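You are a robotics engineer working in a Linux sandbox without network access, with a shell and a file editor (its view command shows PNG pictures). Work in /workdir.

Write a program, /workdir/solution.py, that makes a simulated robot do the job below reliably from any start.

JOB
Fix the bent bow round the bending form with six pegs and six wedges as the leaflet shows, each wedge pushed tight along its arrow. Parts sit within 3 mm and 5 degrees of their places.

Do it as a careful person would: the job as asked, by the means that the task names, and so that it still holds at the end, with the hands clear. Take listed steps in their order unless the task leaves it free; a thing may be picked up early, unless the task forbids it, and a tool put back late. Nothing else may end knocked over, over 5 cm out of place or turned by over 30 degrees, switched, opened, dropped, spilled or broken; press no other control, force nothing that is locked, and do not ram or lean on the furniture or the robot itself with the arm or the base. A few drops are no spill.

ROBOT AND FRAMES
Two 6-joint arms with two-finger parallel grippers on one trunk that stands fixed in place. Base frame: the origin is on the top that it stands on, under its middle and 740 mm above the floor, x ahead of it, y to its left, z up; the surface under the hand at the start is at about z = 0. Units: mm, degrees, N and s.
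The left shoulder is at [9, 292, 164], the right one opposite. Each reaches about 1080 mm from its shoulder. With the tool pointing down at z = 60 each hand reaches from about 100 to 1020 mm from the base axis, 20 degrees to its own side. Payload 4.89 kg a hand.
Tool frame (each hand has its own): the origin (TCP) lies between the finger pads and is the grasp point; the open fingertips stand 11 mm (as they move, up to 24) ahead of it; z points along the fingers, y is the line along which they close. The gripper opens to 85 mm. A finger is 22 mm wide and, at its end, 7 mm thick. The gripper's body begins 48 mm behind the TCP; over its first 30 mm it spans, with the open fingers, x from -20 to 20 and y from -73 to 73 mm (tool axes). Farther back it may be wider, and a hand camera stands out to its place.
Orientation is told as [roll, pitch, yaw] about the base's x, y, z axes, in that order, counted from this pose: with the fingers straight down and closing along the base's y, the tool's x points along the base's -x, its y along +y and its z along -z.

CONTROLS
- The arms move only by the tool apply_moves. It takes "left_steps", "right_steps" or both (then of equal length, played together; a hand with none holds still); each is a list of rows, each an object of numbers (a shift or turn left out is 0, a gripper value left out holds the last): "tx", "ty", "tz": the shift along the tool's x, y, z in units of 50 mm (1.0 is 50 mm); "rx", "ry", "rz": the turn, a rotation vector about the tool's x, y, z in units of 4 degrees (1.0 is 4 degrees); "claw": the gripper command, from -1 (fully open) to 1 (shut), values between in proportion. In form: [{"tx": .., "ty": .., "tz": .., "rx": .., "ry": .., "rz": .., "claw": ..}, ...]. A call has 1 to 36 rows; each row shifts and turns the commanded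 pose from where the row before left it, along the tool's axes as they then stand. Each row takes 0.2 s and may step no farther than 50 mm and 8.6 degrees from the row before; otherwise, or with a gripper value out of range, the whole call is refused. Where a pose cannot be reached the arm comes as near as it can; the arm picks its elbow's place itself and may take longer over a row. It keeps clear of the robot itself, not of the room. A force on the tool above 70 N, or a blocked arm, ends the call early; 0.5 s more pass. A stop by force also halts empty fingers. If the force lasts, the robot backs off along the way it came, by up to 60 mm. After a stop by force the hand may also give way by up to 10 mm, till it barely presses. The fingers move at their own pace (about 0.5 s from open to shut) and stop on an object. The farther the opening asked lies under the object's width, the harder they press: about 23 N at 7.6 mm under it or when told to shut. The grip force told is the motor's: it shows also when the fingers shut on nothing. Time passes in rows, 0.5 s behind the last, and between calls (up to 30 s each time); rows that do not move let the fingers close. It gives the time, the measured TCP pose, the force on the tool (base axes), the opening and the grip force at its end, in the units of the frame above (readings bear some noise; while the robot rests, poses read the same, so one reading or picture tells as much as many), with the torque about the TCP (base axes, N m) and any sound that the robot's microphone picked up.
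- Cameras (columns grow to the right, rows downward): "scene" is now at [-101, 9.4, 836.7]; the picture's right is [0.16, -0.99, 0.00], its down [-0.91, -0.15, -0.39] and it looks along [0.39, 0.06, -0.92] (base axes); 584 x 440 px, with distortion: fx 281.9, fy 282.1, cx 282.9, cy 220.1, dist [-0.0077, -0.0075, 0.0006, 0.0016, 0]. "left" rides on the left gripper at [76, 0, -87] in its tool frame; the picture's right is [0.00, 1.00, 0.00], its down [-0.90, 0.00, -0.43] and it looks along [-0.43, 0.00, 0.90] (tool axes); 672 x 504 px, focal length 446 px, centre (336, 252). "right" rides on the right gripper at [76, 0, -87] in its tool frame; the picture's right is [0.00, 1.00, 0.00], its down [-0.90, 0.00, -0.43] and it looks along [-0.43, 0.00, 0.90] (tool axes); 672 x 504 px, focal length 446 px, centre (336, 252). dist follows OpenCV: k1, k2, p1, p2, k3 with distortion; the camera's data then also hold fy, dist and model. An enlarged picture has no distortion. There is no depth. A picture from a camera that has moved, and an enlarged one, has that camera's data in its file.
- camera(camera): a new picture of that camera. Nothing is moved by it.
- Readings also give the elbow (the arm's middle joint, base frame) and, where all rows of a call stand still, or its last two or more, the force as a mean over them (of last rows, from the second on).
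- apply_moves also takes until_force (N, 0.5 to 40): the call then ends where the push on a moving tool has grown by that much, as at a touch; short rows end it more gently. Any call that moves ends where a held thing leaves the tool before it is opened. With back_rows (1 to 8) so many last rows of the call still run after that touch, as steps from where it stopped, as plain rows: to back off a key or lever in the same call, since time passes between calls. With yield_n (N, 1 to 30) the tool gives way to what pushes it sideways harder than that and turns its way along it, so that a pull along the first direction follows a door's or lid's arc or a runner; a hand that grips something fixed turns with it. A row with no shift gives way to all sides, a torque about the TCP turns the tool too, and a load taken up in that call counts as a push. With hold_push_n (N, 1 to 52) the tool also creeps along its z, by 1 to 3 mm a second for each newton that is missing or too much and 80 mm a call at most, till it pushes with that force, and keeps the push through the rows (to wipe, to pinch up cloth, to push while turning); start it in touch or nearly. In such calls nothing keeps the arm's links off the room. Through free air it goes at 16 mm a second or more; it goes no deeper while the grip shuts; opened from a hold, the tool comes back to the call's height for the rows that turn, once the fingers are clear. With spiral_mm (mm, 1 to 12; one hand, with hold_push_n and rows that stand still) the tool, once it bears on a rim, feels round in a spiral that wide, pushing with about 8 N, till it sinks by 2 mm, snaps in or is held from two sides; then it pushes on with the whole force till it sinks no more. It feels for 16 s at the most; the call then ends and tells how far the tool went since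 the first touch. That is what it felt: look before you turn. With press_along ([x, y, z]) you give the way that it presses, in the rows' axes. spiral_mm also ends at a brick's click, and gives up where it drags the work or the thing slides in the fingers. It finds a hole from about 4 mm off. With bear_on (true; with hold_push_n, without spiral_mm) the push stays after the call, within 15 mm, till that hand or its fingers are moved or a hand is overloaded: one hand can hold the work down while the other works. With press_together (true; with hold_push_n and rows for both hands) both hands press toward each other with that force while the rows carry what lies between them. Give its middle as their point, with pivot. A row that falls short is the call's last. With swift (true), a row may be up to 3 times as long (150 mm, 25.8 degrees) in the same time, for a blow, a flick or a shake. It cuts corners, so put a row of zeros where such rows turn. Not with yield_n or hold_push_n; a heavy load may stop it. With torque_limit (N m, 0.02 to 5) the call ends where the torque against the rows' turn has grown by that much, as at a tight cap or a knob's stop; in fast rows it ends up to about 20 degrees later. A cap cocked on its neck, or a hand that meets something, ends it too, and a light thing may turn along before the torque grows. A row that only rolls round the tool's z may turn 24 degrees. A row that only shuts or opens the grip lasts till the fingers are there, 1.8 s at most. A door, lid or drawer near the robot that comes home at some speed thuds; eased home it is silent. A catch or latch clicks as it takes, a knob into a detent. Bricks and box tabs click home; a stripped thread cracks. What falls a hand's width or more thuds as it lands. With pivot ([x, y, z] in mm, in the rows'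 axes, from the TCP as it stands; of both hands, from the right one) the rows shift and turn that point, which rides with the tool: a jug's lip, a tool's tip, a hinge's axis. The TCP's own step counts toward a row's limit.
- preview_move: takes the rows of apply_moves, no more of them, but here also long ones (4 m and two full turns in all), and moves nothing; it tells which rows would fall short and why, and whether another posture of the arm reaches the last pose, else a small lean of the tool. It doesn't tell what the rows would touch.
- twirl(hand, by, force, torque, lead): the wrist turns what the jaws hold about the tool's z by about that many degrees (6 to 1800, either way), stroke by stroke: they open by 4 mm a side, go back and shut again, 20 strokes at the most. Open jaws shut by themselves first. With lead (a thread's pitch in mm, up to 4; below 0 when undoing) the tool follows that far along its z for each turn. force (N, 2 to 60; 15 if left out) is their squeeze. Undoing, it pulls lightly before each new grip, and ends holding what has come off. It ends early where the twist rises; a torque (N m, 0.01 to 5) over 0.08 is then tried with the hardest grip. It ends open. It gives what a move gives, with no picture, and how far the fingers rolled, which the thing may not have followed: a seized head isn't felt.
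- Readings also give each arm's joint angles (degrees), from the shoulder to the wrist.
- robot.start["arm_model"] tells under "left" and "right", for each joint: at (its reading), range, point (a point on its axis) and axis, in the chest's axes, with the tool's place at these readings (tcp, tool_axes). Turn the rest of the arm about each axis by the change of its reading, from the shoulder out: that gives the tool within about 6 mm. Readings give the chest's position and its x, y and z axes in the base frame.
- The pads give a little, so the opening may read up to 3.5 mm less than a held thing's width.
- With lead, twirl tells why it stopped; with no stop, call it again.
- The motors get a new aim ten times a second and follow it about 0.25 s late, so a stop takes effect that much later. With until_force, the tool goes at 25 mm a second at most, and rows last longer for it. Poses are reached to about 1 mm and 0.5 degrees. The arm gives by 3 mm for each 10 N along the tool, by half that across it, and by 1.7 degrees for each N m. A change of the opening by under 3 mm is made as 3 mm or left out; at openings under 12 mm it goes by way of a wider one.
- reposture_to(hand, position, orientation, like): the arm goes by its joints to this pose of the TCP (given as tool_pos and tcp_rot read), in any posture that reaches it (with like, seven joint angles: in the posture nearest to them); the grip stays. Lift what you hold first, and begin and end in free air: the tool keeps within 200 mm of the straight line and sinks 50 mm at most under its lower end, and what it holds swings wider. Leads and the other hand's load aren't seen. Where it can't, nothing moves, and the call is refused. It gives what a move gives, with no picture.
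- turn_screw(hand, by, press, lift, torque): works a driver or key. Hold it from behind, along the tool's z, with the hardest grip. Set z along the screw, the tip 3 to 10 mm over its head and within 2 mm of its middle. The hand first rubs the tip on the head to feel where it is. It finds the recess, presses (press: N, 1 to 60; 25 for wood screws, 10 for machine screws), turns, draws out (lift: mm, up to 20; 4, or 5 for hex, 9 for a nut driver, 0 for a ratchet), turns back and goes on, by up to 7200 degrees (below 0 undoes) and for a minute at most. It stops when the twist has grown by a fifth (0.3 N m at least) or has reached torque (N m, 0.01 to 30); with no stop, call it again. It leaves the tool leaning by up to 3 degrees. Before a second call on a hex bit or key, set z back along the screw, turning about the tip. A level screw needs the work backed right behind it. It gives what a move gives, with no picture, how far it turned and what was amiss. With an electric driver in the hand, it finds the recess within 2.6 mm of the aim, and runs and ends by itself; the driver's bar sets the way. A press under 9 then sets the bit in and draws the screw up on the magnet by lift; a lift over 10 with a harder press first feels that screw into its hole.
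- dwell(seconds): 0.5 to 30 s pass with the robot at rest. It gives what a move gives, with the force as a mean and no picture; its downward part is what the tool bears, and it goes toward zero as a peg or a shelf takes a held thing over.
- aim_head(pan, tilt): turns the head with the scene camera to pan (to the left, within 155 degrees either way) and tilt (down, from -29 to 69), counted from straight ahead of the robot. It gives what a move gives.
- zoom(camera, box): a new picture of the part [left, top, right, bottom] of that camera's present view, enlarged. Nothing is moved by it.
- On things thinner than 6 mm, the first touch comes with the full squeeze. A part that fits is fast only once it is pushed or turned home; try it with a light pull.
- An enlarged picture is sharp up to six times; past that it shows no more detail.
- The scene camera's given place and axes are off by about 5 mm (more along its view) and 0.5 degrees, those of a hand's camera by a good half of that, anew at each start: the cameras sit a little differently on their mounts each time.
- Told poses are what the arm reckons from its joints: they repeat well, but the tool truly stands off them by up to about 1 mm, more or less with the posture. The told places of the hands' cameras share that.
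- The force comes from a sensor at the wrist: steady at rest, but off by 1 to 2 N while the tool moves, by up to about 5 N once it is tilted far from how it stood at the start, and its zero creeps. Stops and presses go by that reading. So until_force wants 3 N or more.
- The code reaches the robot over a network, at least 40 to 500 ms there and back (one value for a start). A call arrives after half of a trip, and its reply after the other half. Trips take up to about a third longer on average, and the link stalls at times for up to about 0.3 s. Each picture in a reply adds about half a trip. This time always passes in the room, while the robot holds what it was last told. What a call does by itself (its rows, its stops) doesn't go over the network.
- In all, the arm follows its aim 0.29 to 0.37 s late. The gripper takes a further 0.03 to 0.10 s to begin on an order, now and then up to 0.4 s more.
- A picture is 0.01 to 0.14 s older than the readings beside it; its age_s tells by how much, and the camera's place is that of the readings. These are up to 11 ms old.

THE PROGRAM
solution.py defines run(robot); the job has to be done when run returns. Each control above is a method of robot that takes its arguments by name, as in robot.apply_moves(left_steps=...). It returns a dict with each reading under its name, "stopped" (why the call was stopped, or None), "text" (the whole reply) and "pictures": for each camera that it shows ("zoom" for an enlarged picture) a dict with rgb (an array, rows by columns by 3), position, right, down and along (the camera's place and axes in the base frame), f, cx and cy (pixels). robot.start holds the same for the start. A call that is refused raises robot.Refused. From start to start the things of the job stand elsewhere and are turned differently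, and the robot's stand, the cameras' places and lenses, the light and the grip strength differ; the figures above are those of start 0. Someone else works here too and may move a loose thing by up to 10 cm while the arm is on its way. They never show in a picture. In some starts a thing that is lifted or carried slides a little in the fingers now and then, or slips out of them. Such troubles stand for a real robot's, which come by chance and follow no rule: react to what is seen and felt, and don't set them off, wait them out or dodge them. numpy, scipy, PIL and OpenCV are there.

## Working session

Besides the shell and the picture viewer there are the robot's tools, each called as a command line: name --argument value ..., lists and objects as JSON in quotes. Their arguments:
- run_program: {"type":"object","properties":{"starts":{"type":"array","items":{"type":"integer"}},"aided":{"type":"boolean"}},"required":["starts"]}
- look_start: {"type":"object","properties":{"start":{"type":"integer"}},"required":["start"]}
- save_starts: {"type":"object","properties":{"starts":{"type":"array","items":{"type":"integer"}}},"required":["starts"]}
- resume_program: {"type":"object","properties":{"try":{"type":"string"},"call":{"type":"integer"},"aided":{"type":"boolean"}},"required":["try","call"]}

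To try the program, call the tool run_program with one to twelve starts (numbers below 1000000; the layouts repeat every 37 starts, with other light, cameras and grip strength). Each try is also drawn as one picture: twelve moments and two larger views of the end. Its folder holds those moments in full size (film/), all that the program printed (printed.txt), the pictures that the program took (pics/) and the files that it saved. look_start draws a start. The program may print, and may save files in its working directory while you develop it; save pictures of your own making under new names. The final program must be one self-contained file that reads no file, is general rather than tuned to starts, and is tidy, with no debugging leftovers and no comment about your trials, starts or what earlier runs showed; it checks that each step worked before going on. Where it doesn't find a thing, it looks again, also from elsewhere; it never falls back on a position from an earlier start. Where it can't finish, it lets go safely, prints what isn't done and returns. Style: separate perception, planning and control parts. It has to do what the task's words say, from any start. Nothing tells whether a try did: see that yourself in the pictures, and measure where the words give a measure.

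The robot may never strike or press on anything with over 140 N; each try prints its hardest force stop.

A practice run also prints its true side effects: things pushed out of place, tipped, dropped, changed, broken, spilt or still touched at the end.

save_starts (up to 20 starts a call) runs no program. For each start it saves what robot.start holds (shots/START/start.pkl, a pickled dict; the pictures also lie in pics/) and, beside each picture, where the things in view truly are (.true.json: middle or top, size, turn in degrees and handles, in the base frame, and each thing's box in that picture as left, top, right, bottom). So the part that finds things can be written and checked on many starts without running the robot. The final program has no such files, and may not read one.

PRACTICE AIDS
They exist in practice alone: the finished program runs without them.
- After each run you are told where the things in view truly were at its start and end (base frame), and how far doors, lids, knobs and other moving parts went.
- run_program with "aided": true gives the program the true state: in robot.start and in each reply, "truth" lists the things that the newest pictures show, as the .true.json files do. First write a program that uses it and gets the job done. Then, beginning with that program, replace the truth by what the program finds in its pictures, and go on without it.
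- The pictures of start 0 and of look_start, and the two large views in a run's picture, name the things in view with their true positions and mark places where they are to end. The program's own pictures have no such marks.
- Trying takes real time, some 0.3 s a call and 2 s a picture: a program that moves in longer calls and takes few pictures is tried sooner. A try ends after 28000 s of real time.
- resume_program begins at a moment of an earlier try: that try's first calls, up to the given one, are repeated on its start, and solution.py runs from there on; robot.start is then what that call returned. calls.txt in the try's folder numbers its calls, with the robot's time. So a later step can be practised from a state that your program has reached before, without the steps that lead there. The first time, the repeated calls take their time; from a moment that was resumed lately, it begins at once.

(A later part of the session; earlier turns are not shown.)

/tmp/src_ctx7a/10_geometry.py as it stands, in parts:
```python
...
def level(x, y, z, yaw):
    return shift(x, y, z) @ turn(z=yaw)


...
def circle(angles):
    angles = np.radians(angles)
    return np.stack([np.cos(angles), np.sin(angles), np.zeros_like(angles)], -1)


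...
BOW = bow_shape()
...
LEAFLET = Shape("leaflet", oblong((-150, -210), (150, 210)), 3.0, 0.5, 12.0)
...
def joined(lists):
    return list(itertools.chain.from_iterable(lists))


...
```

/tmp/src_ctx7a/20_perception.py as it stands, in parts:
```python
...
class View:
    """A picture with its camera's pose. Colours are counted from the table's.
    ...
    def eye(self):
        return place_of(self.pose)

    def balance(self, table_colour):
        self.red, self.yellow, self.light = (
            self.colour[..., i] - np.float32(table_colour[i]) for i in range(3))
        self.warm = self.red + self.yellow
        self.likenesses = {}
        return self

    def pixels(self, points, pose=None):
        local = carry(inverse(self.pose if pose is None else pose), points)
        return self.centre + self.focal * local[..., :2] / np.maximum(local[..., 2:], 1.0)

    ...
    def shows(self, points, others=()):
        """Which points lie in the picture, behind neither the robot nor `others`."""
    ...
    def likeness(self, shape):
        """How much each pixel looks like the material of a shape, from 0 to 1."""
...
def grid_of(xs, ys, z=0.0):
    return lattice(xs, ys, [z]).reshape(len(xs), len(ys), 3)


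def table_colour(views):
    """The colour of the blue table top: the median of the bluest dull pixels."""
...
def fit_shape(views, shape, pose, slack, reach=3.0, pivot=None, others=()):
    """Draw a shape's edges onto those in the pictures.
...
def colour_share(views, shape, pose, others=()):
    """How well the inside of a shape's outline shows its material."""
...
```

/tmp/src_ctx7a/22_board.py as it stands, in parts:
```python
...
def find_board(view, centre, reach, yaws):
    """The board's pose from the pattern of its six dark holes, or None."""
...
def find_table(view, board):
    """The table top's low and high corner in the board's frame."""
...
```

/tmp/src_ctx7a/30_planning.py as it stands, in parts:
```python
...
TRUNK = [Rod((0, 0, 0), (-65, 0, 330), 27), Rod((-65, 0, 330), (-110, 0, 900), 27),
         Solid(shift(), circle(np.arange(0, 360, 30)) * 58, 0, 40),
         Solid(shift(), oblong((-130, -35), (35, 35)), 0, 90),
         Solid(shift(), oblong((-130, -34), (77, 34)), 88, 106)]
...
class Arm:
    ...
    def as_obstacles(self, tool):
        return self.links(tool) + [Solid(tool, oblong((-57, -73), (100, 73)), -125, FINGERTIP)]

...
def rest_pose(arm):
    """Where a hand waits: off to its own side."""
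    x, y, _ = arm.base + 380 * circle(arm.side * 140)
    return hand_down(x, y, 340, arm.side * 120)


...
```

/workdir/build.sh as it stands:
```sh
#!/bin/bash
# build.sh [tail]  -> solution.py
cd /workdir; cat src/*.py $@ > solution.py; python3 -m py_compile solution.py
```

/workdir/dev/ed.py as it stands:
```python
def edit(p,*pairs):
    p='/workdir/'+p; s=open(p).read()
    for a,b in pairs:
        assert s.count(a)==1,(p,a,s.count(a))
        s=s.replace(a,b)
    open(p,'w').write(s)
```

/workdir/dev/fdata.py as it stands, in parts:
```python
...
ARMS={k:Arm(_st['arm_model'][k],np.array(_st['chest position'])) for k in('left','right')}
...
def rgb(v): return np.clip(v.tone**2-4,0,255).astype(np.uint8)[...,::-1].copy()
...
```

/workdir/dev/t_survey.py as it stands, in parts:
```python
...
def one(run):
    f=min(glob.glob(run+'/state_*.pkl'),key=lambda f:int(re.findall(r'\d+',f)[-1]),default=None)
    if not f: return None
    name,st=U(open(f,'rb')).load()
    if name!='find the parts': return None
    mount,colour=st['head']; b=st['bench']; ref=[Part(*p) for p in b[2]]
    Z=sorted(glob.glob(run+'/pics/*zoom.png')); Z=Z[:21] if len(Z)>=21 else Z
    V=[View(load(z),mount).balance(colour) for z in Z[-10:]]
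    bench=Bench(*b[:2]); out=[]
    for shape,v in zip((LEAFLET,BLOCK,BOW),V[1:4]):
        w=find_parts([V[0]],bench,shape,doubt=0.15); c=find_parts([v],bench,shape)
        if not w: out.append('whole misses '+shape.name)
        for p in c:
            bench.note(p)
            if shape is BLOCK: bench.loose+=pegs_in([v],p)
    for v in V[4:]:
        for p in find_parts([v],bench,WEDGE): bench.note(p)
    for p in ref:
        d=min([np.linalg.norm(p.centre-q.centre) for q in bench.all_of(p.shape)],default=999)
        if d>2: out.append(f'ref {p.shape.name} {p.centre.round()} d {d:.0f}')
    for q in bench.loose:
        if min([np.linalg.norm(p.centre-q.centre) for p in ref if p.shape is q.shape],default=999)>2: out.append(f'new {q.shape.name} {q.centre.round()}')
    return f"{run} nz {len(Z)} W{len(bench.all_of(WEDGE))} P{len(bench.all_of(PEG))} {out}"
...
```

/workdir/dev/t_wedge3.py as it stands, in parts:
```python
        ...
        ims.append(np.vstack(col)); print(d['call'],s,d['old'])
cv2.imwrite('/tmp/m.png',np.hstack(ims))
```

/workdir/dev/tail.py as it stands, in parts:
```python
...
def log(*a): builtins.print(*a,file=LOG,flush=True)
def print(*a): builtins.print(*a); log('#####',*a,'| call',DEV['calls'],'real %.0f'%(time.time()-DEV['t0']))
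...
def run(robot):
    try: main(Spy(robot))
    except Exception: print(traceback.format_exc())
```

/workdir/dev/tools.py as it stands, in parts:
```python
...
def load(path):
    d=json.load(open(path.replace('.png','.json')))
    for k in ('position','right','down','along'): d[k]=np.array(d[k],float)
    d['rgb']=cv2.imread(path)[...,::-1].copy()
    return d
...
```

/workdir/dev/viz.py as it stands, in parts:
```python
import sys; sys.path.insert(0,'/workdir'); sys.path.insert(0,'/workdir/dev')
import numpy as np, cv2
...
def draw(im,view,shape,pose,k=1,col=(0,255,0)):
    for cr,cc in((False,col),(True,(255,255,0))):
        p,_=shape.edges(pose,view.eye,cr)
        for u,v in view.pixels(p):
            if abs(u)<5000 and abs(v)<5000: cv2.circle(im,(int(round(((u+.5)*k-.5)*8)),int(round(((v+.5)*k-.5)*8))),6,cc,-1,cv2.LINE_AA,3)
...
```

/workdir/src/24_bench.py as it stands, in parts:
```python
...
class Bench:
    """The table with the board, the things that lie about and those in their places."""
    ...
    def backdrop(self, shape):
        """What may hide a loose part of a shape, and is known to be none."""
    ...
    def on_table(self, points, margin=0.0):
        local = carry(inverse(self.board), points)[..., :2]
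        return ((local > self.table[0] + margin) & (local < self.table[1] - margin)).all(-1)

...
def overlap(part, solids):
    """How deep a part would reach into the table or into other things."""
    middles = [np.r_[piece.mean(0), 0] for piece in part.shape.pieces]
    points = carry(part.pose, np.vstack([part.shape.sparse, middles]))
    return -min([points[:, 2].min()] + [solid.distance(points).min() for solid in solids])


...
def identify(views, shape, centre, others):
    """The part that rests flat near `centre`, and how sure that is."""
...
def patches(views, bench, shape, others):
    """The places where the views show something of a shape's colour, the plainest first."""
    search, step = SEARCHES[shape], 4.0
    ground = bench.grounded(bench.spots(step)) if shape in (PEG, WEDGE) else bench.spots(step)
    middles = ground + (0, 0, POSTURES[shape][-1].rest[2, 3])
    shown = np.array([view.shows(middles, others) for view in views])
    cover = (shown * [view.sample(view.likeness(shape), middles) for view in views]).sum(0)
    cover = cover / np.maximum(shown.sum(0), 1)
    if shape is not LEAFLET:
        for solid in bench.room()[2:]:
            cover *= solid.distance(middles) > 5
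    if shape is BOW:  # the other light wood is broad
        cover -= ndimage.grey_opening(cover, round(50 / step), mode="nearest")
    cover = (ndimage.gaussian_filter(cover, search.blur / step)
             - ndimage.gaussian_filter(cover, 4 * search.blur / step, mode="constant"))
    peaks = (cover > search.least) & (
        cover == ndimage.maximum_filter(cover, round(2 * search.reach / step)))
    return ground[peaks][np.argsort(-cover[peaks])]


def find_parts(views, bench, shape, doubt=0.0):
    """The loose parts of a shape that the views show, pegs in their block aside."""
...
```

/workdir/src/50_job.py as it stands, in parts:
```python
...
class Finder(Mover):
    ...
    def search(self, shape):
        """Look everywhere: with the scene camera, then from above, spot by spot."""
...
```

```bash
cd /workdir && cat > /tmp/tb.py <<'EOF'
import sys; sys.path.insert(0,'/workdir/dev')
from t_survey import *
run='runs/026_start76'
robot=TRUNK+joined(a.as_obstacles(rest_pose(a)) for a in ARMS.values())
for rb in ((),robot):
    v=View(load(sorted(glob.glob(run+'/pics/*zoom.png'))[0]),np.eye(4),rb)
    v.balance(table_colour([v])); board=find_board(v,(400,0),300,np.arange(-30,31,2))
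    bench=Bench(board,find_table(v,board)); bench.loose+=find_parts([v],bench,LEAFLET); o=bench.backdrop(BOW)
    im=rgb(v)
    for c in patches([v],bench,BOW,o):
        p,s=identify([v],BOW,c,o); print(c.round(),p and say(p.pose),round(s,2))
        if p: draw(im,v,BOW,p.pose)
    f=fit_shape([v],BOW,level(299,468,10,-57),(5,5,0,0,0,3),5); print(say(f.pose),f[1:],colour_share([v],BOW,f.pose))
g=grid_of(np.arange(-100,800,8),np.arange(-700,700,8)).reshape(-1,3); h=~v.shows(g)
for u in v.pixels(g[h]): cv2.circle(im,tuple(int(x) for x in u),0,(0,0,255))
cv2.imwrite('/tmp/m.png',cv2.resize(np.hstack([im,cv2.cvtColor((v.likeness(BOW)*255).astype(np.uint8),cv2.COLOR_GRAY2BGR)]),None,fx=1.4,fy=1.4))
EOF
python3 /tmp/tb.py
```

```text
[ 473. -303.    0.] None 0.0
[ 736. -572.    0.] (672.3,-465.0,10.0) yaw -4.7 tilt 0.0 0.22
[375. 669.   0.] (266.2,533.6,10.0) yaw 119.6 tilt 0.0 0.31
[ -88. -440.    0.] (-171.4,-415.4,10.0) yaw -88.8 tilt 0.0 0.16
[ 746. -273.    0.] None 0.0
[-66. 192.   0.] (-155.6,150.2,10.0) yaw -88.0 tilt 0.0 0.11
[769. 375.   0.] (856.6,398.4,10.0) yaw -95.1 tilt 0.0 0.22
[229. 158.   0.] None 0.0
[-49. 684.   0.] None 0.0
(299.2,476.5,10.0) yaw -56.1 tilt 0.0 (np.float64(0.9096566210575848), np.float64(0.8387836785814509), np.float64(1.0)) 0.7700930833816528Traceback (most recent call last):
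  File "/tmp/tb.py", line 7, in <module>
    v.balance(table_colour([v])); board=find_board(v,(400,0),300,np.arange(-30,31,2))
              ~~~~~~~~~~~~^^^^^
  File "/workdir/solution.py", line 542, in table_colour
    bluest = np.percentile(warmth[dull], 8)
    return _quantile_unchecked(
        a, q, axis, out, overwrite_input, method, keepdims, weights)
    return _ureduce(a,
                    func=_quantile_ureduce_func,
    ...<5 lines>...
                    overwrite_input=overwrite_input,
                    method=method)
    r = func(a, **kwargs)
    result = _quantile(arr,
                       quantiles=q,
    ...<2 lines>...
                       out=out,
                       weights=wgt)
    slices_having_nans = np.isnan(arr[-1, ...])
                                  ~~~^^^^^^^^^
IndexError: index -1 is out of bounds for axis 0 with size 0
```

View /tmp/m.png

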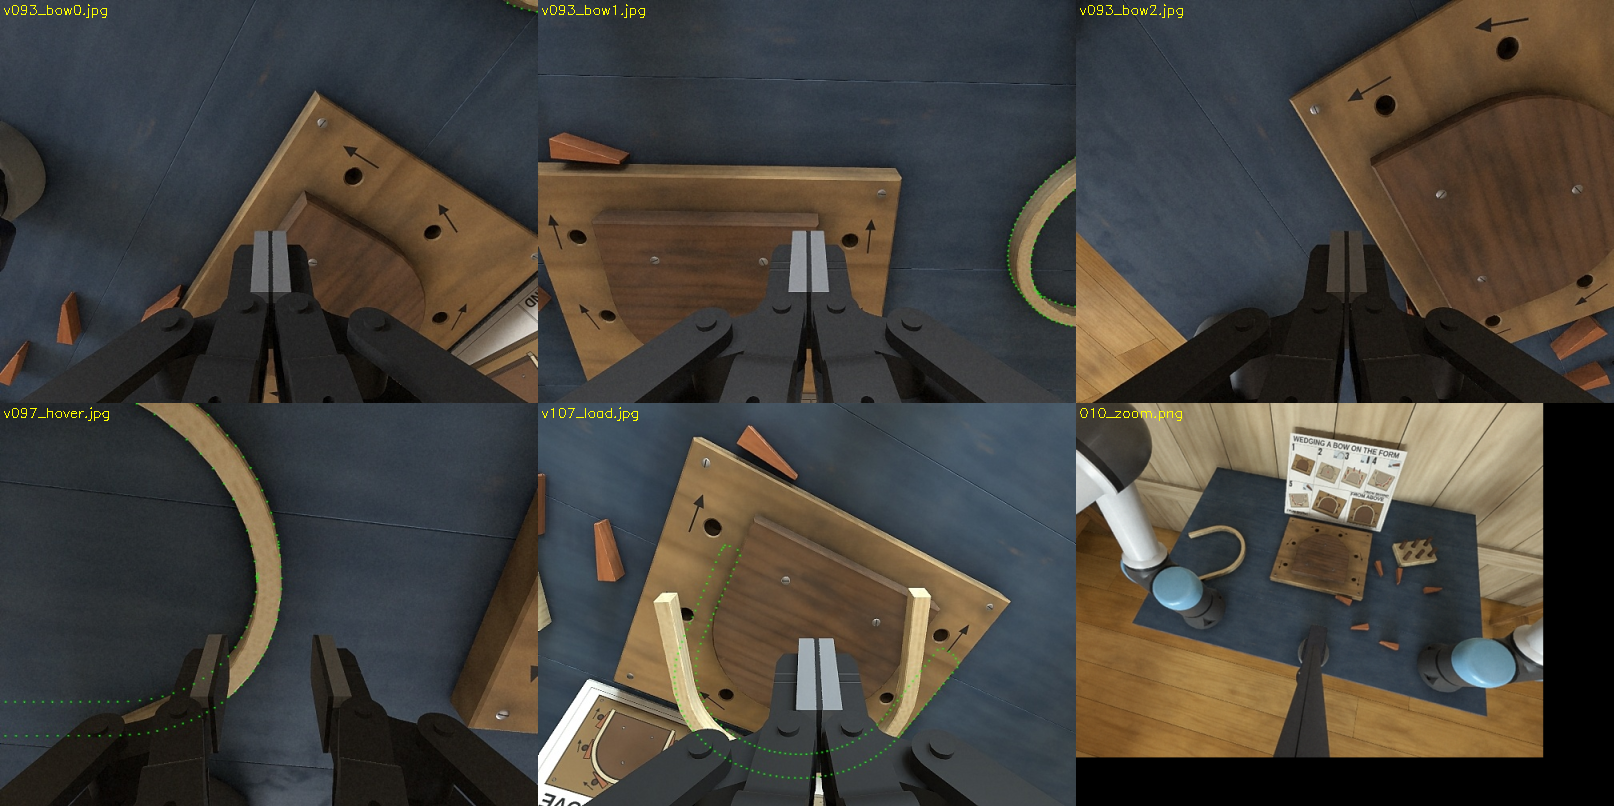

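```bash
cd /workdir && python3 - <<'EOF'
import sys; sys.path.insert(0,'/workdir/dev')
from ed import edit
edit('src/24_bench.py',('''    if shape is BOW:  # the other light wood is broad
        cover -= ndimage.grey_opening(cover, round(50 / step), mode="nearest")
''',''),
('''    cover = cover / np.maximum(shown.sum(0), 1)
''','''    cover = cover / np.maximum(shown.sum(0), 1) * bench.on_table(middles, 10 + search.blur / 2)
'''))
EOF
./build.sh; export OMP_NUM_THREADS=1 OPENBLAS_NUM_THREADS=1; time python3 dev/t_whole.py 'runs/02[02346]_*' 'runs/018_*' 'shots/*' | grep "999\|[0-9][0-9][0-9] [0-9]*'" | cut -c1-60; python3 dev/t_fall.py $(seq 66 73)
```

```text
shots/10 ['bow 999 0'] table [-400 -610] [390 600]
shots/14 ['bow 999 0'] table [-400 -600] [390 590]
shots/15 ['bow 999 0'] table [-400 -890] [390 600]
shots/2 ['bow 999 0'] table [-410 -610] [400 590]
shots/21 ['peg block 16 0', 'bow 999 0'] table [-410 -620] [
shots/25 ['bow 999 0'] table [-400 -600] [390 510]
shots/26 ['bow 999 0'] table [-400 -600] [390 590]
shots/3 ['leaflet 17 0', 'bow 999 0'] table [-400 -600] [390
shots/32 ['leaflet 999 0', 'peg block 287 0', 'bow 21 12'] t
shots/33 ['bow 999 0'] table [-410 -600] [410 440]
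shots/34 ['leaflet 16 0', 'bow 999 0'] table [-410 -600] [40
shots/35 ['bow 999 0'] table [-410 -610] [390 580]
shots/36 ['bow 999 0'] table [-410 -610] [390 370]
shots/4 ['bow 999 0'] table [-420 -610] [410 590]
shots/6 ['bow 999 0'] table [-400 -600] [400 350]
68 bow [362.0, 269.0, 29.0] 10 BOW_FLAT err 1.1 tilt 10 [] 8s
70 bow [392.0, 77.0, 53.0] 7 BOW_FLAT err 1.1 tilt 7 [] 8s
71 bow [345.0, 214.0, 35.0] 14 BOW_FLAT err 1.2 tilt 14 [] 8s
73 bow [289.0, 70.0, 33.0] 13 BOW_FLAT err 2.1 tilt 13 [] 9s
8 mean time 6.5 max 8.6
real	0m49.767s
user	1m34.696s
sys	0m2.169s
```

```bash
cd /workdir && ./build.sh dev/tail.py dev/x_drop.py
```

```text
(no output)
```

run_program --starts '[0,12,13,25]' --aided true

```text
start 0: the program ran to its end; ended at 314 s after 166 calls; force stops 0; side effects: none; picture: runs/027_start0/film.png
truly, at the start (base frame, mm): bent oak bow middle [321.0, 430.0, 10.0], turned 107.0 degrees; walnut peg middle [414.0, -212.0, 40.0], turned -72.0 degrees; cherry wedge middle [35.0, -287.0, 11.0], turned -110.0 degrees; walnut peg middle [429.0, -260.0, 40.0], turned -72.0 degrees; cherry wedge middle [294.0, -237.0, 11.0], turned -19.0 degrees; walnut peg middle [444.0, -307.0, 40.0], turned -72.0 degrees; cherry wedge middle [582.0, -257.0, 11.0], turned -153.0 degrees; walnut peg middle [462.0, -197.0, 40.0], turned -72.0 degrees; cherry wedge middle [583.0, -368.0, 11.0], turned 63.0 degrees; walnut peg middle [477.0, -245.0, 40.0], turned -72.0 degrees; cherry wedge middle [164.0, -78.0, 11.0], turned 24.0 degrees; walnut peg middle [492.0, -292.0, 40.0], turned -72.0 degrees; leaflet middle [622.0, 72.0, 133.0], turned -91.0 degrees; peg block middle [453.0, -252.0, 13.0], turned -72.0 degrees
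truly, at the end (base frame, mm): bent oak bow middle [363.0, 45.0, 40.0], turned -90.0 degrees; walnut peg middle [463.0, 102.0, 38.0], turned 20.0 degrees; cherry wedge middle [35.0, -287.0, 11.0], turned -110.0 degrees; walnut peg middle [429.0, -260.0, 40.0], turned -72.0 degrees; cherry wedge middle [294.0, -237.0, 11.0], turned -19.0 degrees; walnut peg middle [444.0, -307.0, 40.0], turned -72.0 degrees; cherry wedge middle [582.0, -257.0, 11.0], turned -153.0 degrees; walnut peg middle [462.0, -197.0, 40.0], turned -72.0 degrees; cherry wedge middle [583.0, -368.0, 11.0], turned 63.0 degrees; walnut peg middle [477.0, -245.0, 40.0], turned -72.0 degrees; cherry wedge middle [164.0, -78.0, 11.0], turned 24.0 degrees; walnut peg middle [492.0, -292.0, 40.0], turned -72.0 degrees; cherry wedge middle [202.0, -363.0, 11.0], turned -80.0 degrees; leaflet middle [622.0, 72.0, 133.0], turned -91.0 degrees; peg block middle [453.0, -252.0, 13.0], turned -72.0 degrees
lay the bow: the bow was let fall
set the left crown peg: the peg was let fall
Traceback (most recent call last):
  File "solution.py", line 2220, in run
    try: main(Spy(robot))
         ~~~~^^^^^^^^^^^^
  File "solution.py", line 2256, in main
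    if not job.attempt(*step):
           ~~~~~~~~~~~^^^^^^^
  File "solution.py", line 2167, in g
    r=f(*a,**k); after(r,*a,**k); return r
  File "solution.py", line 2107, in attempt
    self.recover(trouble)
    ~~~~~~~~~~~~^^^^^^^^^
  File "solution.py", line 1872, in recover
    self.look_for(trouble.shape, point)
    ~~~~~~~~~~~~~^^^^^^^^^^^^^^^^^^^^^^
  File "solution.py", line 2167, in g
    r=f(*a,**k); after(r,*a,**k); return r
  File "solution.py", line 1726, in look_for
    self.just_seen = self.take_stock(views, shape) + [
                     ~~~~~~~~~~~~~~~^^^^^^^^^^^^^^
  File "solution.py", line 1675, in take_stock
    found = [part for part in find_parts(views, self.bench, shape)
                              ~~~~~~~~~~^^^^^^^^^^^^^^^^^^^^^^^^^^
  File "solution.py", line 2167, in g
    r=f(*a,**k); after(r,*a,**k); return r
  File "solution.py", line 961, in find_parts
    part, sure = identify(views, shape, centre, others)
                 ~~~~~~~~^^^^^^^^^^^^^^^^^^^^^^^^^^^^^^
  File "solution.py", line 2167, in g
    r=f(*a,**k); after(r,*a,**k); return r
  File "solution.py", line 920, in identify
    return best_of(found, others)
  File "solution.py", line 910, in best_of
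    return max((pair for pair in sightings if overlap(pair[0], others) < 3),
  File "solution.py", line 910, in <genexpr>
    return max((pair for pair in sightings if overlap(pair[0], others) < 3),
                                              ~~~~~~~^^^^^^^^^^^^^^^^^
  File "solution.py", line 868, in overlap
    points = carry(part.pose, np.vstack([part.shape.sparse, middles]))
                              ~~~~~~~~~^^^^^^^^^^^^^^^^^^^^^^^^^^^^^^
ValueError: all the input array dimensions except for the concatenation axis must match exactly, but along dimension 1, the array at index 0 has size 3 and the array at index 1 has size 4

start 12: the program ran to its end; ended at 275 s after 136 calls; force stops 0; side effects: none; picture: runs/027_start12/film.png
truly, at the start (base frame, mm): bent oak bow middle [335.0, 451.0, 10.0], turned 155.0 degrees; walnut peg middle [426.0, -202.0, 40.0], turned -111.0 degrees; walnut peg middle [408.0, -248.0, 40.0], turned -111.0 degrees; cherry wedge middle [255.0, -300.0, 11.0], turned -9.0 degrees; walnut peg middle [390.0, -295.0, 40.0], turned -111.0 degrees; cherry wedge middle [260.0, -419.0, 11.0], turned 2.0 degrees; walnut peg middle [472.0, -220.0, 40.0], turned -111.0 degrees; cherry wedge middle [400.0, -388.0, 11.0], turned 137.0 degrees; walnut peg middle [455.0, -266.0, 40.0], turned -111.0 degrees; walnut peg middle [437.0, -313.0, 40.0], turned -111.0 degrees; cherry wedge middle [594.0, -271.0, 11.0], turned 24.0 degrees; peg block middle [431.0, -257.0, 13.0], turned -111.0 degrees; leaflet middle [622.0, 16.0, 133.0], turned -89.0 degrees
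truly, at the end (base frame, mm): bent oak bow middle [361.0, 45.0, 40.0], turned -90.0 degrees; walnut peg middle [426.0, -202.0, 40.0], turned -111.0 degrees; cherry wedge middle [191.0, -427.0, 11.0], turned -101.0 degrees; walnut peg middle [408.0, -248.0, 40.0], turned -111.0 degrees; cherry wedge middle [255.0, -300.0, 11.0], turned -9.0 degrees; walnut peg middle [476.0, 94.0, 39.0], turned -120.0 degrees; cherry wedge middle [260.0, -419.0, 11.0], turned 2.0 degrees; walnut peg middle [472.0, -220.0, 40.0], turned -111.0 degrees; cherry wedge middle [400.0, -388.0, 11.0], turned 137.0 degrees; cherry wedge middle [154.0, -301.0, 11.0], turned 154.0 degrees; walnut peg middle [156.0, -39.0, 8.0], turned -102.0 degrees; cherry wedge middle [594.0, -271.0, 11.0], turned 24.0 degrees; peg block middle [431.0, -257.0, 13.0], turned -111.0 degrees
set the left leg peg: the peg was let fall
Traceback (most recent call last):
  File "solution.py", line 2220, in run
    try: main(Spy(robot))
         ~~~~^^^^^^^^^^^^
  File "solution.py", line 2256, in main
    if not job.attempt(*step):
           ~~~~~~~~~~~^^^^^^^
  File "solution.py", line 2167, in g
    r=f(*a,**k); after(r,*a,**k); return r
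  File "solution.py", line 2107, in attempt
    self.recover(trouble)
    ~~~~~~~~~~~~^^^^^^^^^
  File "solution.py", line 1872, in recover
    self.look_for(trouble.shape, point)
    ~~~~~~~~~~~~~^^^^^^^^^^^^^^^^^^^^^^
  File "solution.py", line 2167, in g
    r=f(*a,**k); after(r,*a,**k); return r
  File "solution.py", line 1726, in look_for
    self.just_seen = self.take_stock(views, shape) + [
                     ~~~~~~~~~~~~~~~^^^^^^^^^^^^^^
  File "solution.py", line 1675, in take_stock
    found = [part for part in find_parts(views, self.bench, shape)
                              ~~~~~~~~~~^^^^^^^^^^^^^^^^^^^^^^^^^^
  File "solution.py", line 2167, in g
    r=f(*a,**k); after(r,*a,**k); return r
  File "solution.py", line 961, in find_parts
    part, sure = identify(views, shape, centre, others)
                 ~~~~~~~~^^^^^^^^^^^^^^^^^^^^^^^^^^^^^^
  File "solution.py", line 2167, in g
    r=f(*a,**k); after(r,*a,**k); return r
  File "solution.py", line 920, in identify
    return best_of(found, others)
  File "solution.py", line 910, in best_of
    return max((pair for pair in sightings if overlap(pair[0], others) < 3),
  File "solution.py", line 910, in <genexpr>
    return max((pair for pair in sightings if overlap(pair[0], others) < 3),
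                                              ~~~~~~~^^^^^^^^^^^^^^^^^
  File "solution.py", line 868, in overlap
    points = carry(part.pose, np.vstack([part.shape.sparse, middles]))
                              ~~~~~~~~~^^^^^^^^^^^^^^^^^^^^^^^^^^^^^^
ValueError: all the input array dimensions except for the concatenation axis must match exactly, but along dimension 1, the array at index 0 has size 3 and the array at index 1 has size 4

start 13: the program ran to its end; ended at 457 s after 229 calls; force stops 0; side effects: none; picture: runs/027_start13/film.png
truly, at the start (base frame, mm): bent oak bow middle [288.0, 401.0, 10.0], turned 123.0 degrees; walnut peg middle [489.0, -212.0, 40.0], turned -88.0 degrees; cherry wedge middle [286.0, -208.0, 11.0], turned 54.0 degrees; walnut peg middle [491.0, -262.0, 40.0], turned -88.0 degrees; walnut peg middle [493.0, -312.0, 40.0], turned -88.0 degrees; cherry wedge middle [363.0, -350.0, 11.0], turned 155.0 degrees; walnut peg middle [539.0, -210.0, 40.0], turned -88.0 degrees; cherry wedge middle [188.0, -182.0, 11.0], turned -88.0 degrees; walnut peg middle [541.0, -260.0, 40.0], turned -88.0 degrees; cherry wedge middle [197.0, -271.0, 11.0], turned -44.0 degrees; walnut peg middle [543.0, -310.0, 40.0], turned -88.0 degrees; cherry wedge middle [376.0, -223.0, 11.0], turned -159.0 degrees; leaflet middle [620.0, 56.0, 133.0], turned -89.0 degrees; peg block middle [516.0, -261.0, 13.0], turned -88.0 degrees
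truly, at the end (base frame, mm): bent oak bow middle [362.0, 45.0, 40.0], turned -90.0 degrees; walnut peg middle [294.0, 178.0, 39.0], turned -91.0 degrees; cherry wedge middle [286.0, -208.0, 11.0], turned 54.0 degrees; walnut peg middle [476.0, 94.0, 39.0], turned -90.0 degrees; cherry wedge middle [259.0, -477.0, 11.0], turned -80.0 degrees; walnut peg middle [394.0, 171.0, 39.0], turned -90.0 degrees; cherry wedge middle [363.0, -350.0, 11.0], turned 155.0 degrees; walnut peg middle [476.0, -3.0, 39.0], turned -90.0 degrees; cherry wedge middle [188.0, -182.0, 11.0], turned -88.0 degrees; walnut peg middle [541.0, -260.0, 40.0], turned -88.0 degrees; cherry wedge middle [197.0, -271.0, 11.0], turned -44.0 degrees; walnut peg middle [543.0, -310.0, 40.0], turned -88.0 degrees; cherry wedge middle [376.0, -223.0, 11.0], turned -159.0 degrees; peg block middle [516.0, -261.0, 13.0], turned -88.0 degrees; leaflet middle [620.0, 56.0, 133.0], turned -89.0 degrees
lay the bow: the bow was let fall
set the right leg peg: the peg was let fall
Traceback (most recent call last):
  File "solution.py", line 2220, in run
    try: main(Spy(robot))
         ~~~~^^^^^^^^^^^^
  File "solution.py", line 2256, in main
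    if not job.attempt(*step):
           ~~~~~~~~~~~^^^^^^^
  File "solution.py", line 2167, in g
    r=f(*a,**k); after(r,*a,**k); return r
  File "solution.py", line 2107, in attempt
    self.recover(trouble)
    ~~~~~~~~~~~~^^^^^^^^^
  File "solution.py", line 1872, in recover
    self.look_for(trouble.shape, point)
    ~~~~~~~~~~~~~^^^^^^^^^^^^^^^^^^^^^^
  File "solution.py", line 2167, in g
    r=f(*a,**k); after(r,*a,**k); return r
  File "solution.py", line 1726, in look_for
    self.just_seen = self.take_stock(views, shape) + [
                     ~~~~~~~~~~~~~~~^^^^^^^^^^^^^^
  File "solution.py", line 1675, in take_stock
    found = [part for part in find_parts(views, self.bench, shape)
                              ~~~~~~~~~~^^^^^^^^^^^^^^^^^^^^^^^^^^
  File "solution.py", line 2167, in g
    r=f(*a,**k); after(r,*a,**k); return r
  File "solution.py", line 961, in find_parts
    part, sure = identify(views, shape, centre, others)
                 ~~~~~~~~^^^^^^^^^^^^^^^^^^^^^^^^^^^^^^
  File "solution.py", line 2167, in g
    r=f(*a,**k); after(r,*a,**k); return r
  File "solution.py", line 920, in identify
    return best_of(found, others)
  File "solution.py", line 910, in best_of
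    return max((pair for pair in sightings if overlap(pair[0], others) < 3),
  File "solution.py", line 910, in <genexpr>
    return max((pair for pair in sightings if overlap(pair[0], others) < 3),
                                              ~~~~~~~^^^^^^^^^^^^^^^^^
  File "solution.py", line 868, in overlap
    points = carry(part.pose, np.vstack([part.shape.sparse, middles]))
                              ~~~~~~~~~^^^^^^^^^^^^^^^^^^^^^^^^^^^^^^
ValueError: all the input array dimensions except for the concatenation axis must match exactly, but along dimension 1, the array at index 0 has size 3 and the array at index 1 has size 4

start 25: the program ran to its end; ended at 223 s after 119 calls; force stops 0; side effects: none; picture: runs/027_start25/film.png
truly, at the start (base frame, mm): bent oak bow middle [469.0, 449.0, 10.0], turned 41.0 degrees; walnut peg middle [490.0, -246.0, 40.0], turned -82.0 degrees; cherry wedge middle [386.0, -223.0, 11.0], turned 88.0 degrees; walnut peg middle [497.0, -296.0, 40.0], turned -82.0 degrees; cherry wedge middle [374.0, -409.0, 11.0], turned -2.0 degrees; walnut peg middle [505.0, -345.0, 40.0], turned -82.0 degrees; cherry wedge middle [181.0, -105.0, 11.0], turned 120.0 degrees; walnut peg middle [540.0, -239.0, 40.0], turned -82.0 degrees; cherry wedge middle [262.0, -185.0, 11.0], turned 175.0 degrees; walnut peg middle [547.0, -288.0, 40.0], turned -82.0 degrees; cherry wedge middle [347.0, -334.0, 11.0], turned 10.0 degrees; walnut peg middle [554.0, -338.0, 40.0], turned -82.0 degrees; cherry wedge middle [175.0, -212.0, 11.0], turned 41.0 degrees; leaflet middle [619.0, 55.0, 133.0], turned -89.0 degrees; peg block middle [522.0, -292.0, 13.0], turned -82.0 degrees
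truly, at the end (base frame, mm): bent oak bow middle [362.0, 45.0, 40.0], turned -90.0 degrees; walnut peg middle [477.0, 56.0, 64.0], turned -88.0 degrees; cherry wedge middle [386.0, -223.0, 11.0], turned 88.0 degrees; walnut peg middle [497.0, -296.0, 40.0], turned -82.0 degrees; cherry wedge middle [374.0, -409.0, 11.0], turned -2.0 degrees; walnut peg middle [505.0, -345.0, 40.0], turned -82.0 degrees; cherry wedge middle [181.0, -105.0, 11.0], turned 120.0 degrees; walnut peg middle [540.0, -239.0, 40.0], turned -82.0 degrees; cherry wedge middle [262.0, -185.0, 11.0], turned 175.0 degrees; walnut peg middle [547.0, -288.0, 40.0], turned -82.0 degrees; cherry wedge middle [347.0, -334.0, 11.0], turned 10.0 degrees; walnut peg middle [554.0, -338.0, 40.0], turned -82.0 degrees; cherry wedge middle [175.0, -212.0, 11.0], turned 41.0 degrees; leaflet middle [619.0, 55.0, 133.0], turned -89.0 degrees
set the left crown peg: the peg was let fall
Traceback (most recent call last):
  File "solution.py", line 2220, in run
    try: main(Spy(robot))
         ~~~~^^^^^^^^^^^^
  File "solution.py", line 2256, in main
    if not job.attempt(*step):
           ~~~~~~~~~~~^^^^^^^
  File "solution.py", line 2167, in g
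    r=f(*a,**k); after(r,*a,**k); return r
  File "solution.py", line 2107, in attempt
    self.recover(trouble)
    ~~~~~~~~~~~~^^^^^^^^^
  File "solution.py", line 1872, in recover
    self.look_for(trouble.shape, point)
    ~~~~~~~~~~~~~^^^^^^^^^^^^^^^^^^^^^^
  File "solution.py", line 2167, in g
    r=f(*a,**k); after(r,*a,**k); return r
  File "solution.py", line 1726, in look_for
    self.just_seen = self.take_stock(views, shape) + [
                     ~~~~~~~~~~~~~~~^^^^^^^^^^^^^^
  File "solution.py", line 1675, in take_stock
    found = [part for part in find_parts(views, self.bench, shape)
                              ~~~~~~~~~~^^^^^^^^^^^^^^^^^^^^^^^^^^
  File "solution.py", line 2167, in g
    r=f(*a,**k); after(r,*a,**k); return r
  File "solution.py", line 961, in find_parts
    part, sure = identify(views, shape, centre, others)
                 ~~~~~~~~^^^^^^^^^^^^^^^^^^^^^^^^^^^^^^
  File "solution.py", line 2167, in g
    r=f(*a,**k); after(r,*a,**k); return r
  File "solution.py", line 920, in identify
    return best_of(found, others)
  File "solution.py", line 910, in best_of
    return max((pair for pair in sightings if overlap(pair[0], others) < 3),
  File "solution.py", line 910, in <genexpr>
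    return max((pair for pair in sightings if overlap(pair[0], others) < 3),
                                              ~~~~~~~^^^^^^^^^^^^^^^^^
  File "solution.py", line 868, in overlap
    points = carry(part.pose, np.vstack([part.shape.sparse, middles]))
                              ~~~~~~~~~^^^^^^^^^^^^^^^^^^^^^^^^^^^^^^
ValueError: all the input array dimensions except for the concatenation axis must match exactly, but along dimension 1, the array at index 0 has size 3 and the array at index 1 has size 4
```

```bash
cd /workdir && python3 - <<'EOF'
import sys; sys.path.insert(0,'/workdir/dev')
from ed import edit
edit('src/24_bench.py',("np.r_[piece.mean(0), 0]","np.r_[piece.mean(0)[:2], 0]"))
edit('dev/tail.py',("except Exception: print(traceback.format_exc())","except Exception as e: log(traceback.format_exc()); print('CRASH',repr(e)[:200])"))
EOF
./build.sh; export OMP_NUM_THREADS=1 OPENBLAS_NUM_THREADS=1; python3 dev/t_fall.py 2 11 12 13 33 36 51 9 3 4 24 25 17 45; ./build.sh dev/tail.py dev/x_drop.py
```

```text
2 peg [429.0, -260.0, 40.0] 0 PEG_UPRIGHT err 0.9 tilt 0 [('PEG_LYING', '(267.2,-131.8,10.2) yaw -5.3 tilt 6.4', 207)] 10s
36 peg [529.0, -243.0, 40.0] 0 PEG_UPRIGHT err 0.9 tilt 0 [('PEG_LYING', '(488.9,-53.6,30.0) yaw 78.7 tilt 0.0', 38)] 9s
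51 peg [466.0, -87.0, 64.0] 0 MISSED [] 7s
9 peg [507.0, -262.0, 23.0] 119 PEG_LYING err 1.6 tilt 28 [] 15s
17 wedge [322.0, -83.0, 49.0] 90 WEDGE_ON_SIDE err 1.5 tilt 27 [] 10s
45 wedge [529.0, 45.0, 19.0] 146 WEDGE_UPRIGHT err 1.8 tilt 33 [] 4s
14 mean time 8.7 max 14.6
```

run_program --starts '[0,12,25]' --aided true

```text
start 0: the program ran to its end; ended at 1164 s after 647 calls; force stops 0; side effects: none; picture: runs/028_start0/film.png
truly, at the start (base frame, mm): bent oak bow middle [321.0, 430.0, 10.0], turned 107.0 degrees; walnut peg middle [414.0, -212.0, 40.0], turned -72.0 degrees; cherry wedge middle [35.0, -287.0, 11.0], turned -110.0 degrees; walnut peg middle [429.0, -260.0, 40.0], turned -72.0 degrees; cherry wedge middle [294.0, -237.0, 11.0], turned -19.0 degrees; walnut peg middle [444.0, -307.0, 40.0], turned -72.0 degrees; cherry wedge middle [582.0, -257.0, 11.0], turned -153.0 degrees; walnut peg middle [462.0, -197.0, 40.0], turned -72.0 degrees; cherry wedge middle [583.0, -368.0, 11.0], turned 63.0 degrees; walnut peg middle [477.0, -245.0, 40.0], turned -72.0 degrees; cherry wedge middle [164.0, -78.0, 11.0], turned 24.0 degrees; walnut peg middle [492.0, -292.0, 40.0], turned -72.0 degrees; leaflet middle [622.0, 72.0, 133.0], turned -91.0 degrees; peg block middle [453.0, -252.0, 13.0], turned -72.0 degrees
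truly, at the end (base frame, mm): bent oak bow middle [361.0, 45.0, 40.0], turned -90.0 degrees; walnut peg middle [476.0, 94.0, 39.0], turned -59.0 degrees; cherry wedge middle [295.0, -74.0, 41.0], turned 173.0 degrees; walnut peg middle [294.0, 178.0, 39.0], turned -66.0 degrees; cherry wedge middle [464.0, 88.0, 41.0], turned 116.0 degrees; walnut peg middle [476.0, -3.0, 39.0], turned -69.0 degrees; cherry wedge middle [392.0, 158.0, 41.0], turned 169.0 degrees; walnut peg middle [394.0, 171.0, 39.0], turned 118.0 degrees; cherry wedge middle [464.0, 2.0, 41.0], turned -118.0 degrees; walnut peg middle [294.0, -88.0, 39.0], turned -44.0 degrees; cherry wedge middle [296.0, 165.0, 41.0], turned -173.0 degrees; walnut peg middle [394.0, -81.0, 39.0], turned -74.0 degrees; cherry wedge middle [391.0, -68.0, 41.0], turned -169.0 degrees
lay the bow: the bow was let fall
set the left crown peg: the peg was let fall
set the left leg peg: the peg was let fall
set the left shoulder peg: the peg was let fall
set the right shoulder peg: the peg was let fall

start 12: the program ran to its end; ended at 2276 s after 1052 calls; force stops 0; side effects: none; picture: runs/028_start12/film.png
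truly, at the start (base frame, mm): bent oak bow middle [335.0, 451.0, 10.0], turned 155.0 degrees; walnut peg middle [426.0, -202.0, 40.0], turned -111.0 degrees; walnut peg middle [408.0, -248.0, 40.0], turned -111.0 degrees; cherry wedge middle [255.0, -300.0, 11.0], turned -9.0 degrees; walnut peg middle [390.0, -295.0, 40.0], turned -111.0 degrees; cherry wedge middle [260.0, -419.0, 11.0], turned 2.0 degrees; walnut peg middle [472.0, -220.0, 40.0], turned -111.0 degrees; cherry wedge middle [400.0, -388.0, 11.0], turned 137.0 degrees; walnut peg middle [455.0, -266.0, 40.0], turned -111.0 degrees; walnut peg middle [437.0, -313.0, 40.0], turned -111.0 degrees; cherry wedge middle [594.0, -271.0, 11.0], turned 24.0 degrees; peg block middle [431.0, -257.0, 13.0], turned -111.0 degrees; leaflet middle [622.0, 16.0, 133.0], turned -89.0 degrees
truly, at the end (base frame, mm): bent oak bow middle [361.0, 45.0, 40.0], turned -90.0 degrees; walnut peg middle [476.0, -3.0, 39.0], turned -150.0 degrees; cherry wedge middle [191.0, -427.0, 11.0], turned -101.0 degrees; walnut peg middle [294.0, 178.0, 39.0], turned -120.0 degrees; cherry wedge middle [255.0, -300.0, 11.0], turned -9.0 degrees; walnut peg middle [476.0, 94.0, 39.0], turned -120.0 degrees; cherry wedge middle [260.0, -419.0, 11.0], turned 2.0 degrees; walnut peg middle [581.0, -405.0, 8.0], turned 150.0 degrees; cherry wedge middle [400.0, -388.0, 11.0], turned 137.0 degrees; walnut peg middle [394.0, 171.0, 39.0], turned -120.0 degrees; cherry wedge middle [154.0, -301.0, 11.0], turned 154.0 degrees; walnut peg middle [-24.0, -97.0, 8.0], turned 0.0 degrees; cherry wedge middle [594.0, -271.0, 11.0], turned 24.0 degrees
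set the left leg peg: the peg was let fall
set the left shoulder peg: the peg was let fall
set the right crown peg: the peg was let fall
set the right leg peg: the peg was let fall
set the right leg peg: no peg could be taken
set the right leg peg: no peg could be taken
set the right leg peg: no peg could be taken
set the right leg peg: no peg could be taken
FAILED set the right leg peg

start 25: the program ran to its end; ended at 1098 s after 621 calls; force stops 0; side effects: none; picture: runs/028_start25/film.png
truly, at the start (base frame, mm): bent oak bow middle [469.0, 449.0, 10.0], turned 41.0 degrees; walnut peg middle [490.0, -246.0, 40.0], turned -82.0 degrees; cherry wedge middle [386.0, -223.0, 11.0], turned 88.0 degrees; walnut peg middle [497.0, -296.0, 40.0], turned -82.0 degrees; cherry wedge middle [374.0, -409.0, 11.0], turned -2.0 degrees; walnut peg middle [505.0, -345.0, 40.0], turned -82.0 degrees; cherry wedge middle [181.0, -105.0, 11.0], turned 120.0 degrees; walnut peg middle [540.0, -239.0, 40.0], turned -82.0 degrees; cherry wedge middle [262.0, -185.0, 11.0], turned 175.0 degrees; walnut peg middle [547.0, -288.0, 40.0], turned -82.0 degrees; cherry wedge middle [347.0, -334.0, 11.0], turned 10.0 degrees; walnut peg middle [554.0, -338.0, 40.0], turned -82.0 degrees; cherry wedge middle [175.0, -212.0, 11.0], turned 41.0 degrees; leaflet middle [619.0, 55.0, 133.0], turned -89.0 degrees; peg block middle [522.0, -292.0, 13.0], turned -82.0 degrees
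truly, at the end (base frame, mm): bent oak bow middle [361.0, 45.0, 40.0], turned -90.0 degrees; walnut peg middle [476.0, 94.0, 39.0], turned -101.0 degrees; cherry wedge middle [295.0, -75.0, 41.0], turned 173.0 degrees; walnut peg middle [394.0, 171.0, 39.0], turned -93.0 degrees; cherry wedge middle [391.0, 158.0, 41.0], turned 169.0 degrees; walnut peg middle [476.0, -4.0, 39.0], turned -88.0 degrees; cherry wedge middle [464.0, 2.0, 41.0], turned -118.0 degrees; walnut peg middle [294.0, 178.0, 39.0], turned -98.0 degrees; cherry wedge middle [464.0, 88.0, 41.0], turned 118.0 degrees; walnut peg middle [294.0, -88.0, 39.0], turned -73.0 degrees; cherry wedge middle [296.0, 165.0, 41.0], turned -173.0 degrees; walnut peg middle [394.0, -81.0, 39.0], turned -89.0 degrees; cherry wedge middle [391.0, -68.0, 41.0], turned -169.0 degrees
set the left crown peg: the peg was let fall
set the right leg peg: the peg was let fall
drive the left shoulder wedge: the wedge was let fall
drive the right crown wedge: the wedge was let fall
drive the right leg wedge: the wedge was let fall
drive the right shoulder wedge: the wedge was let fall
```

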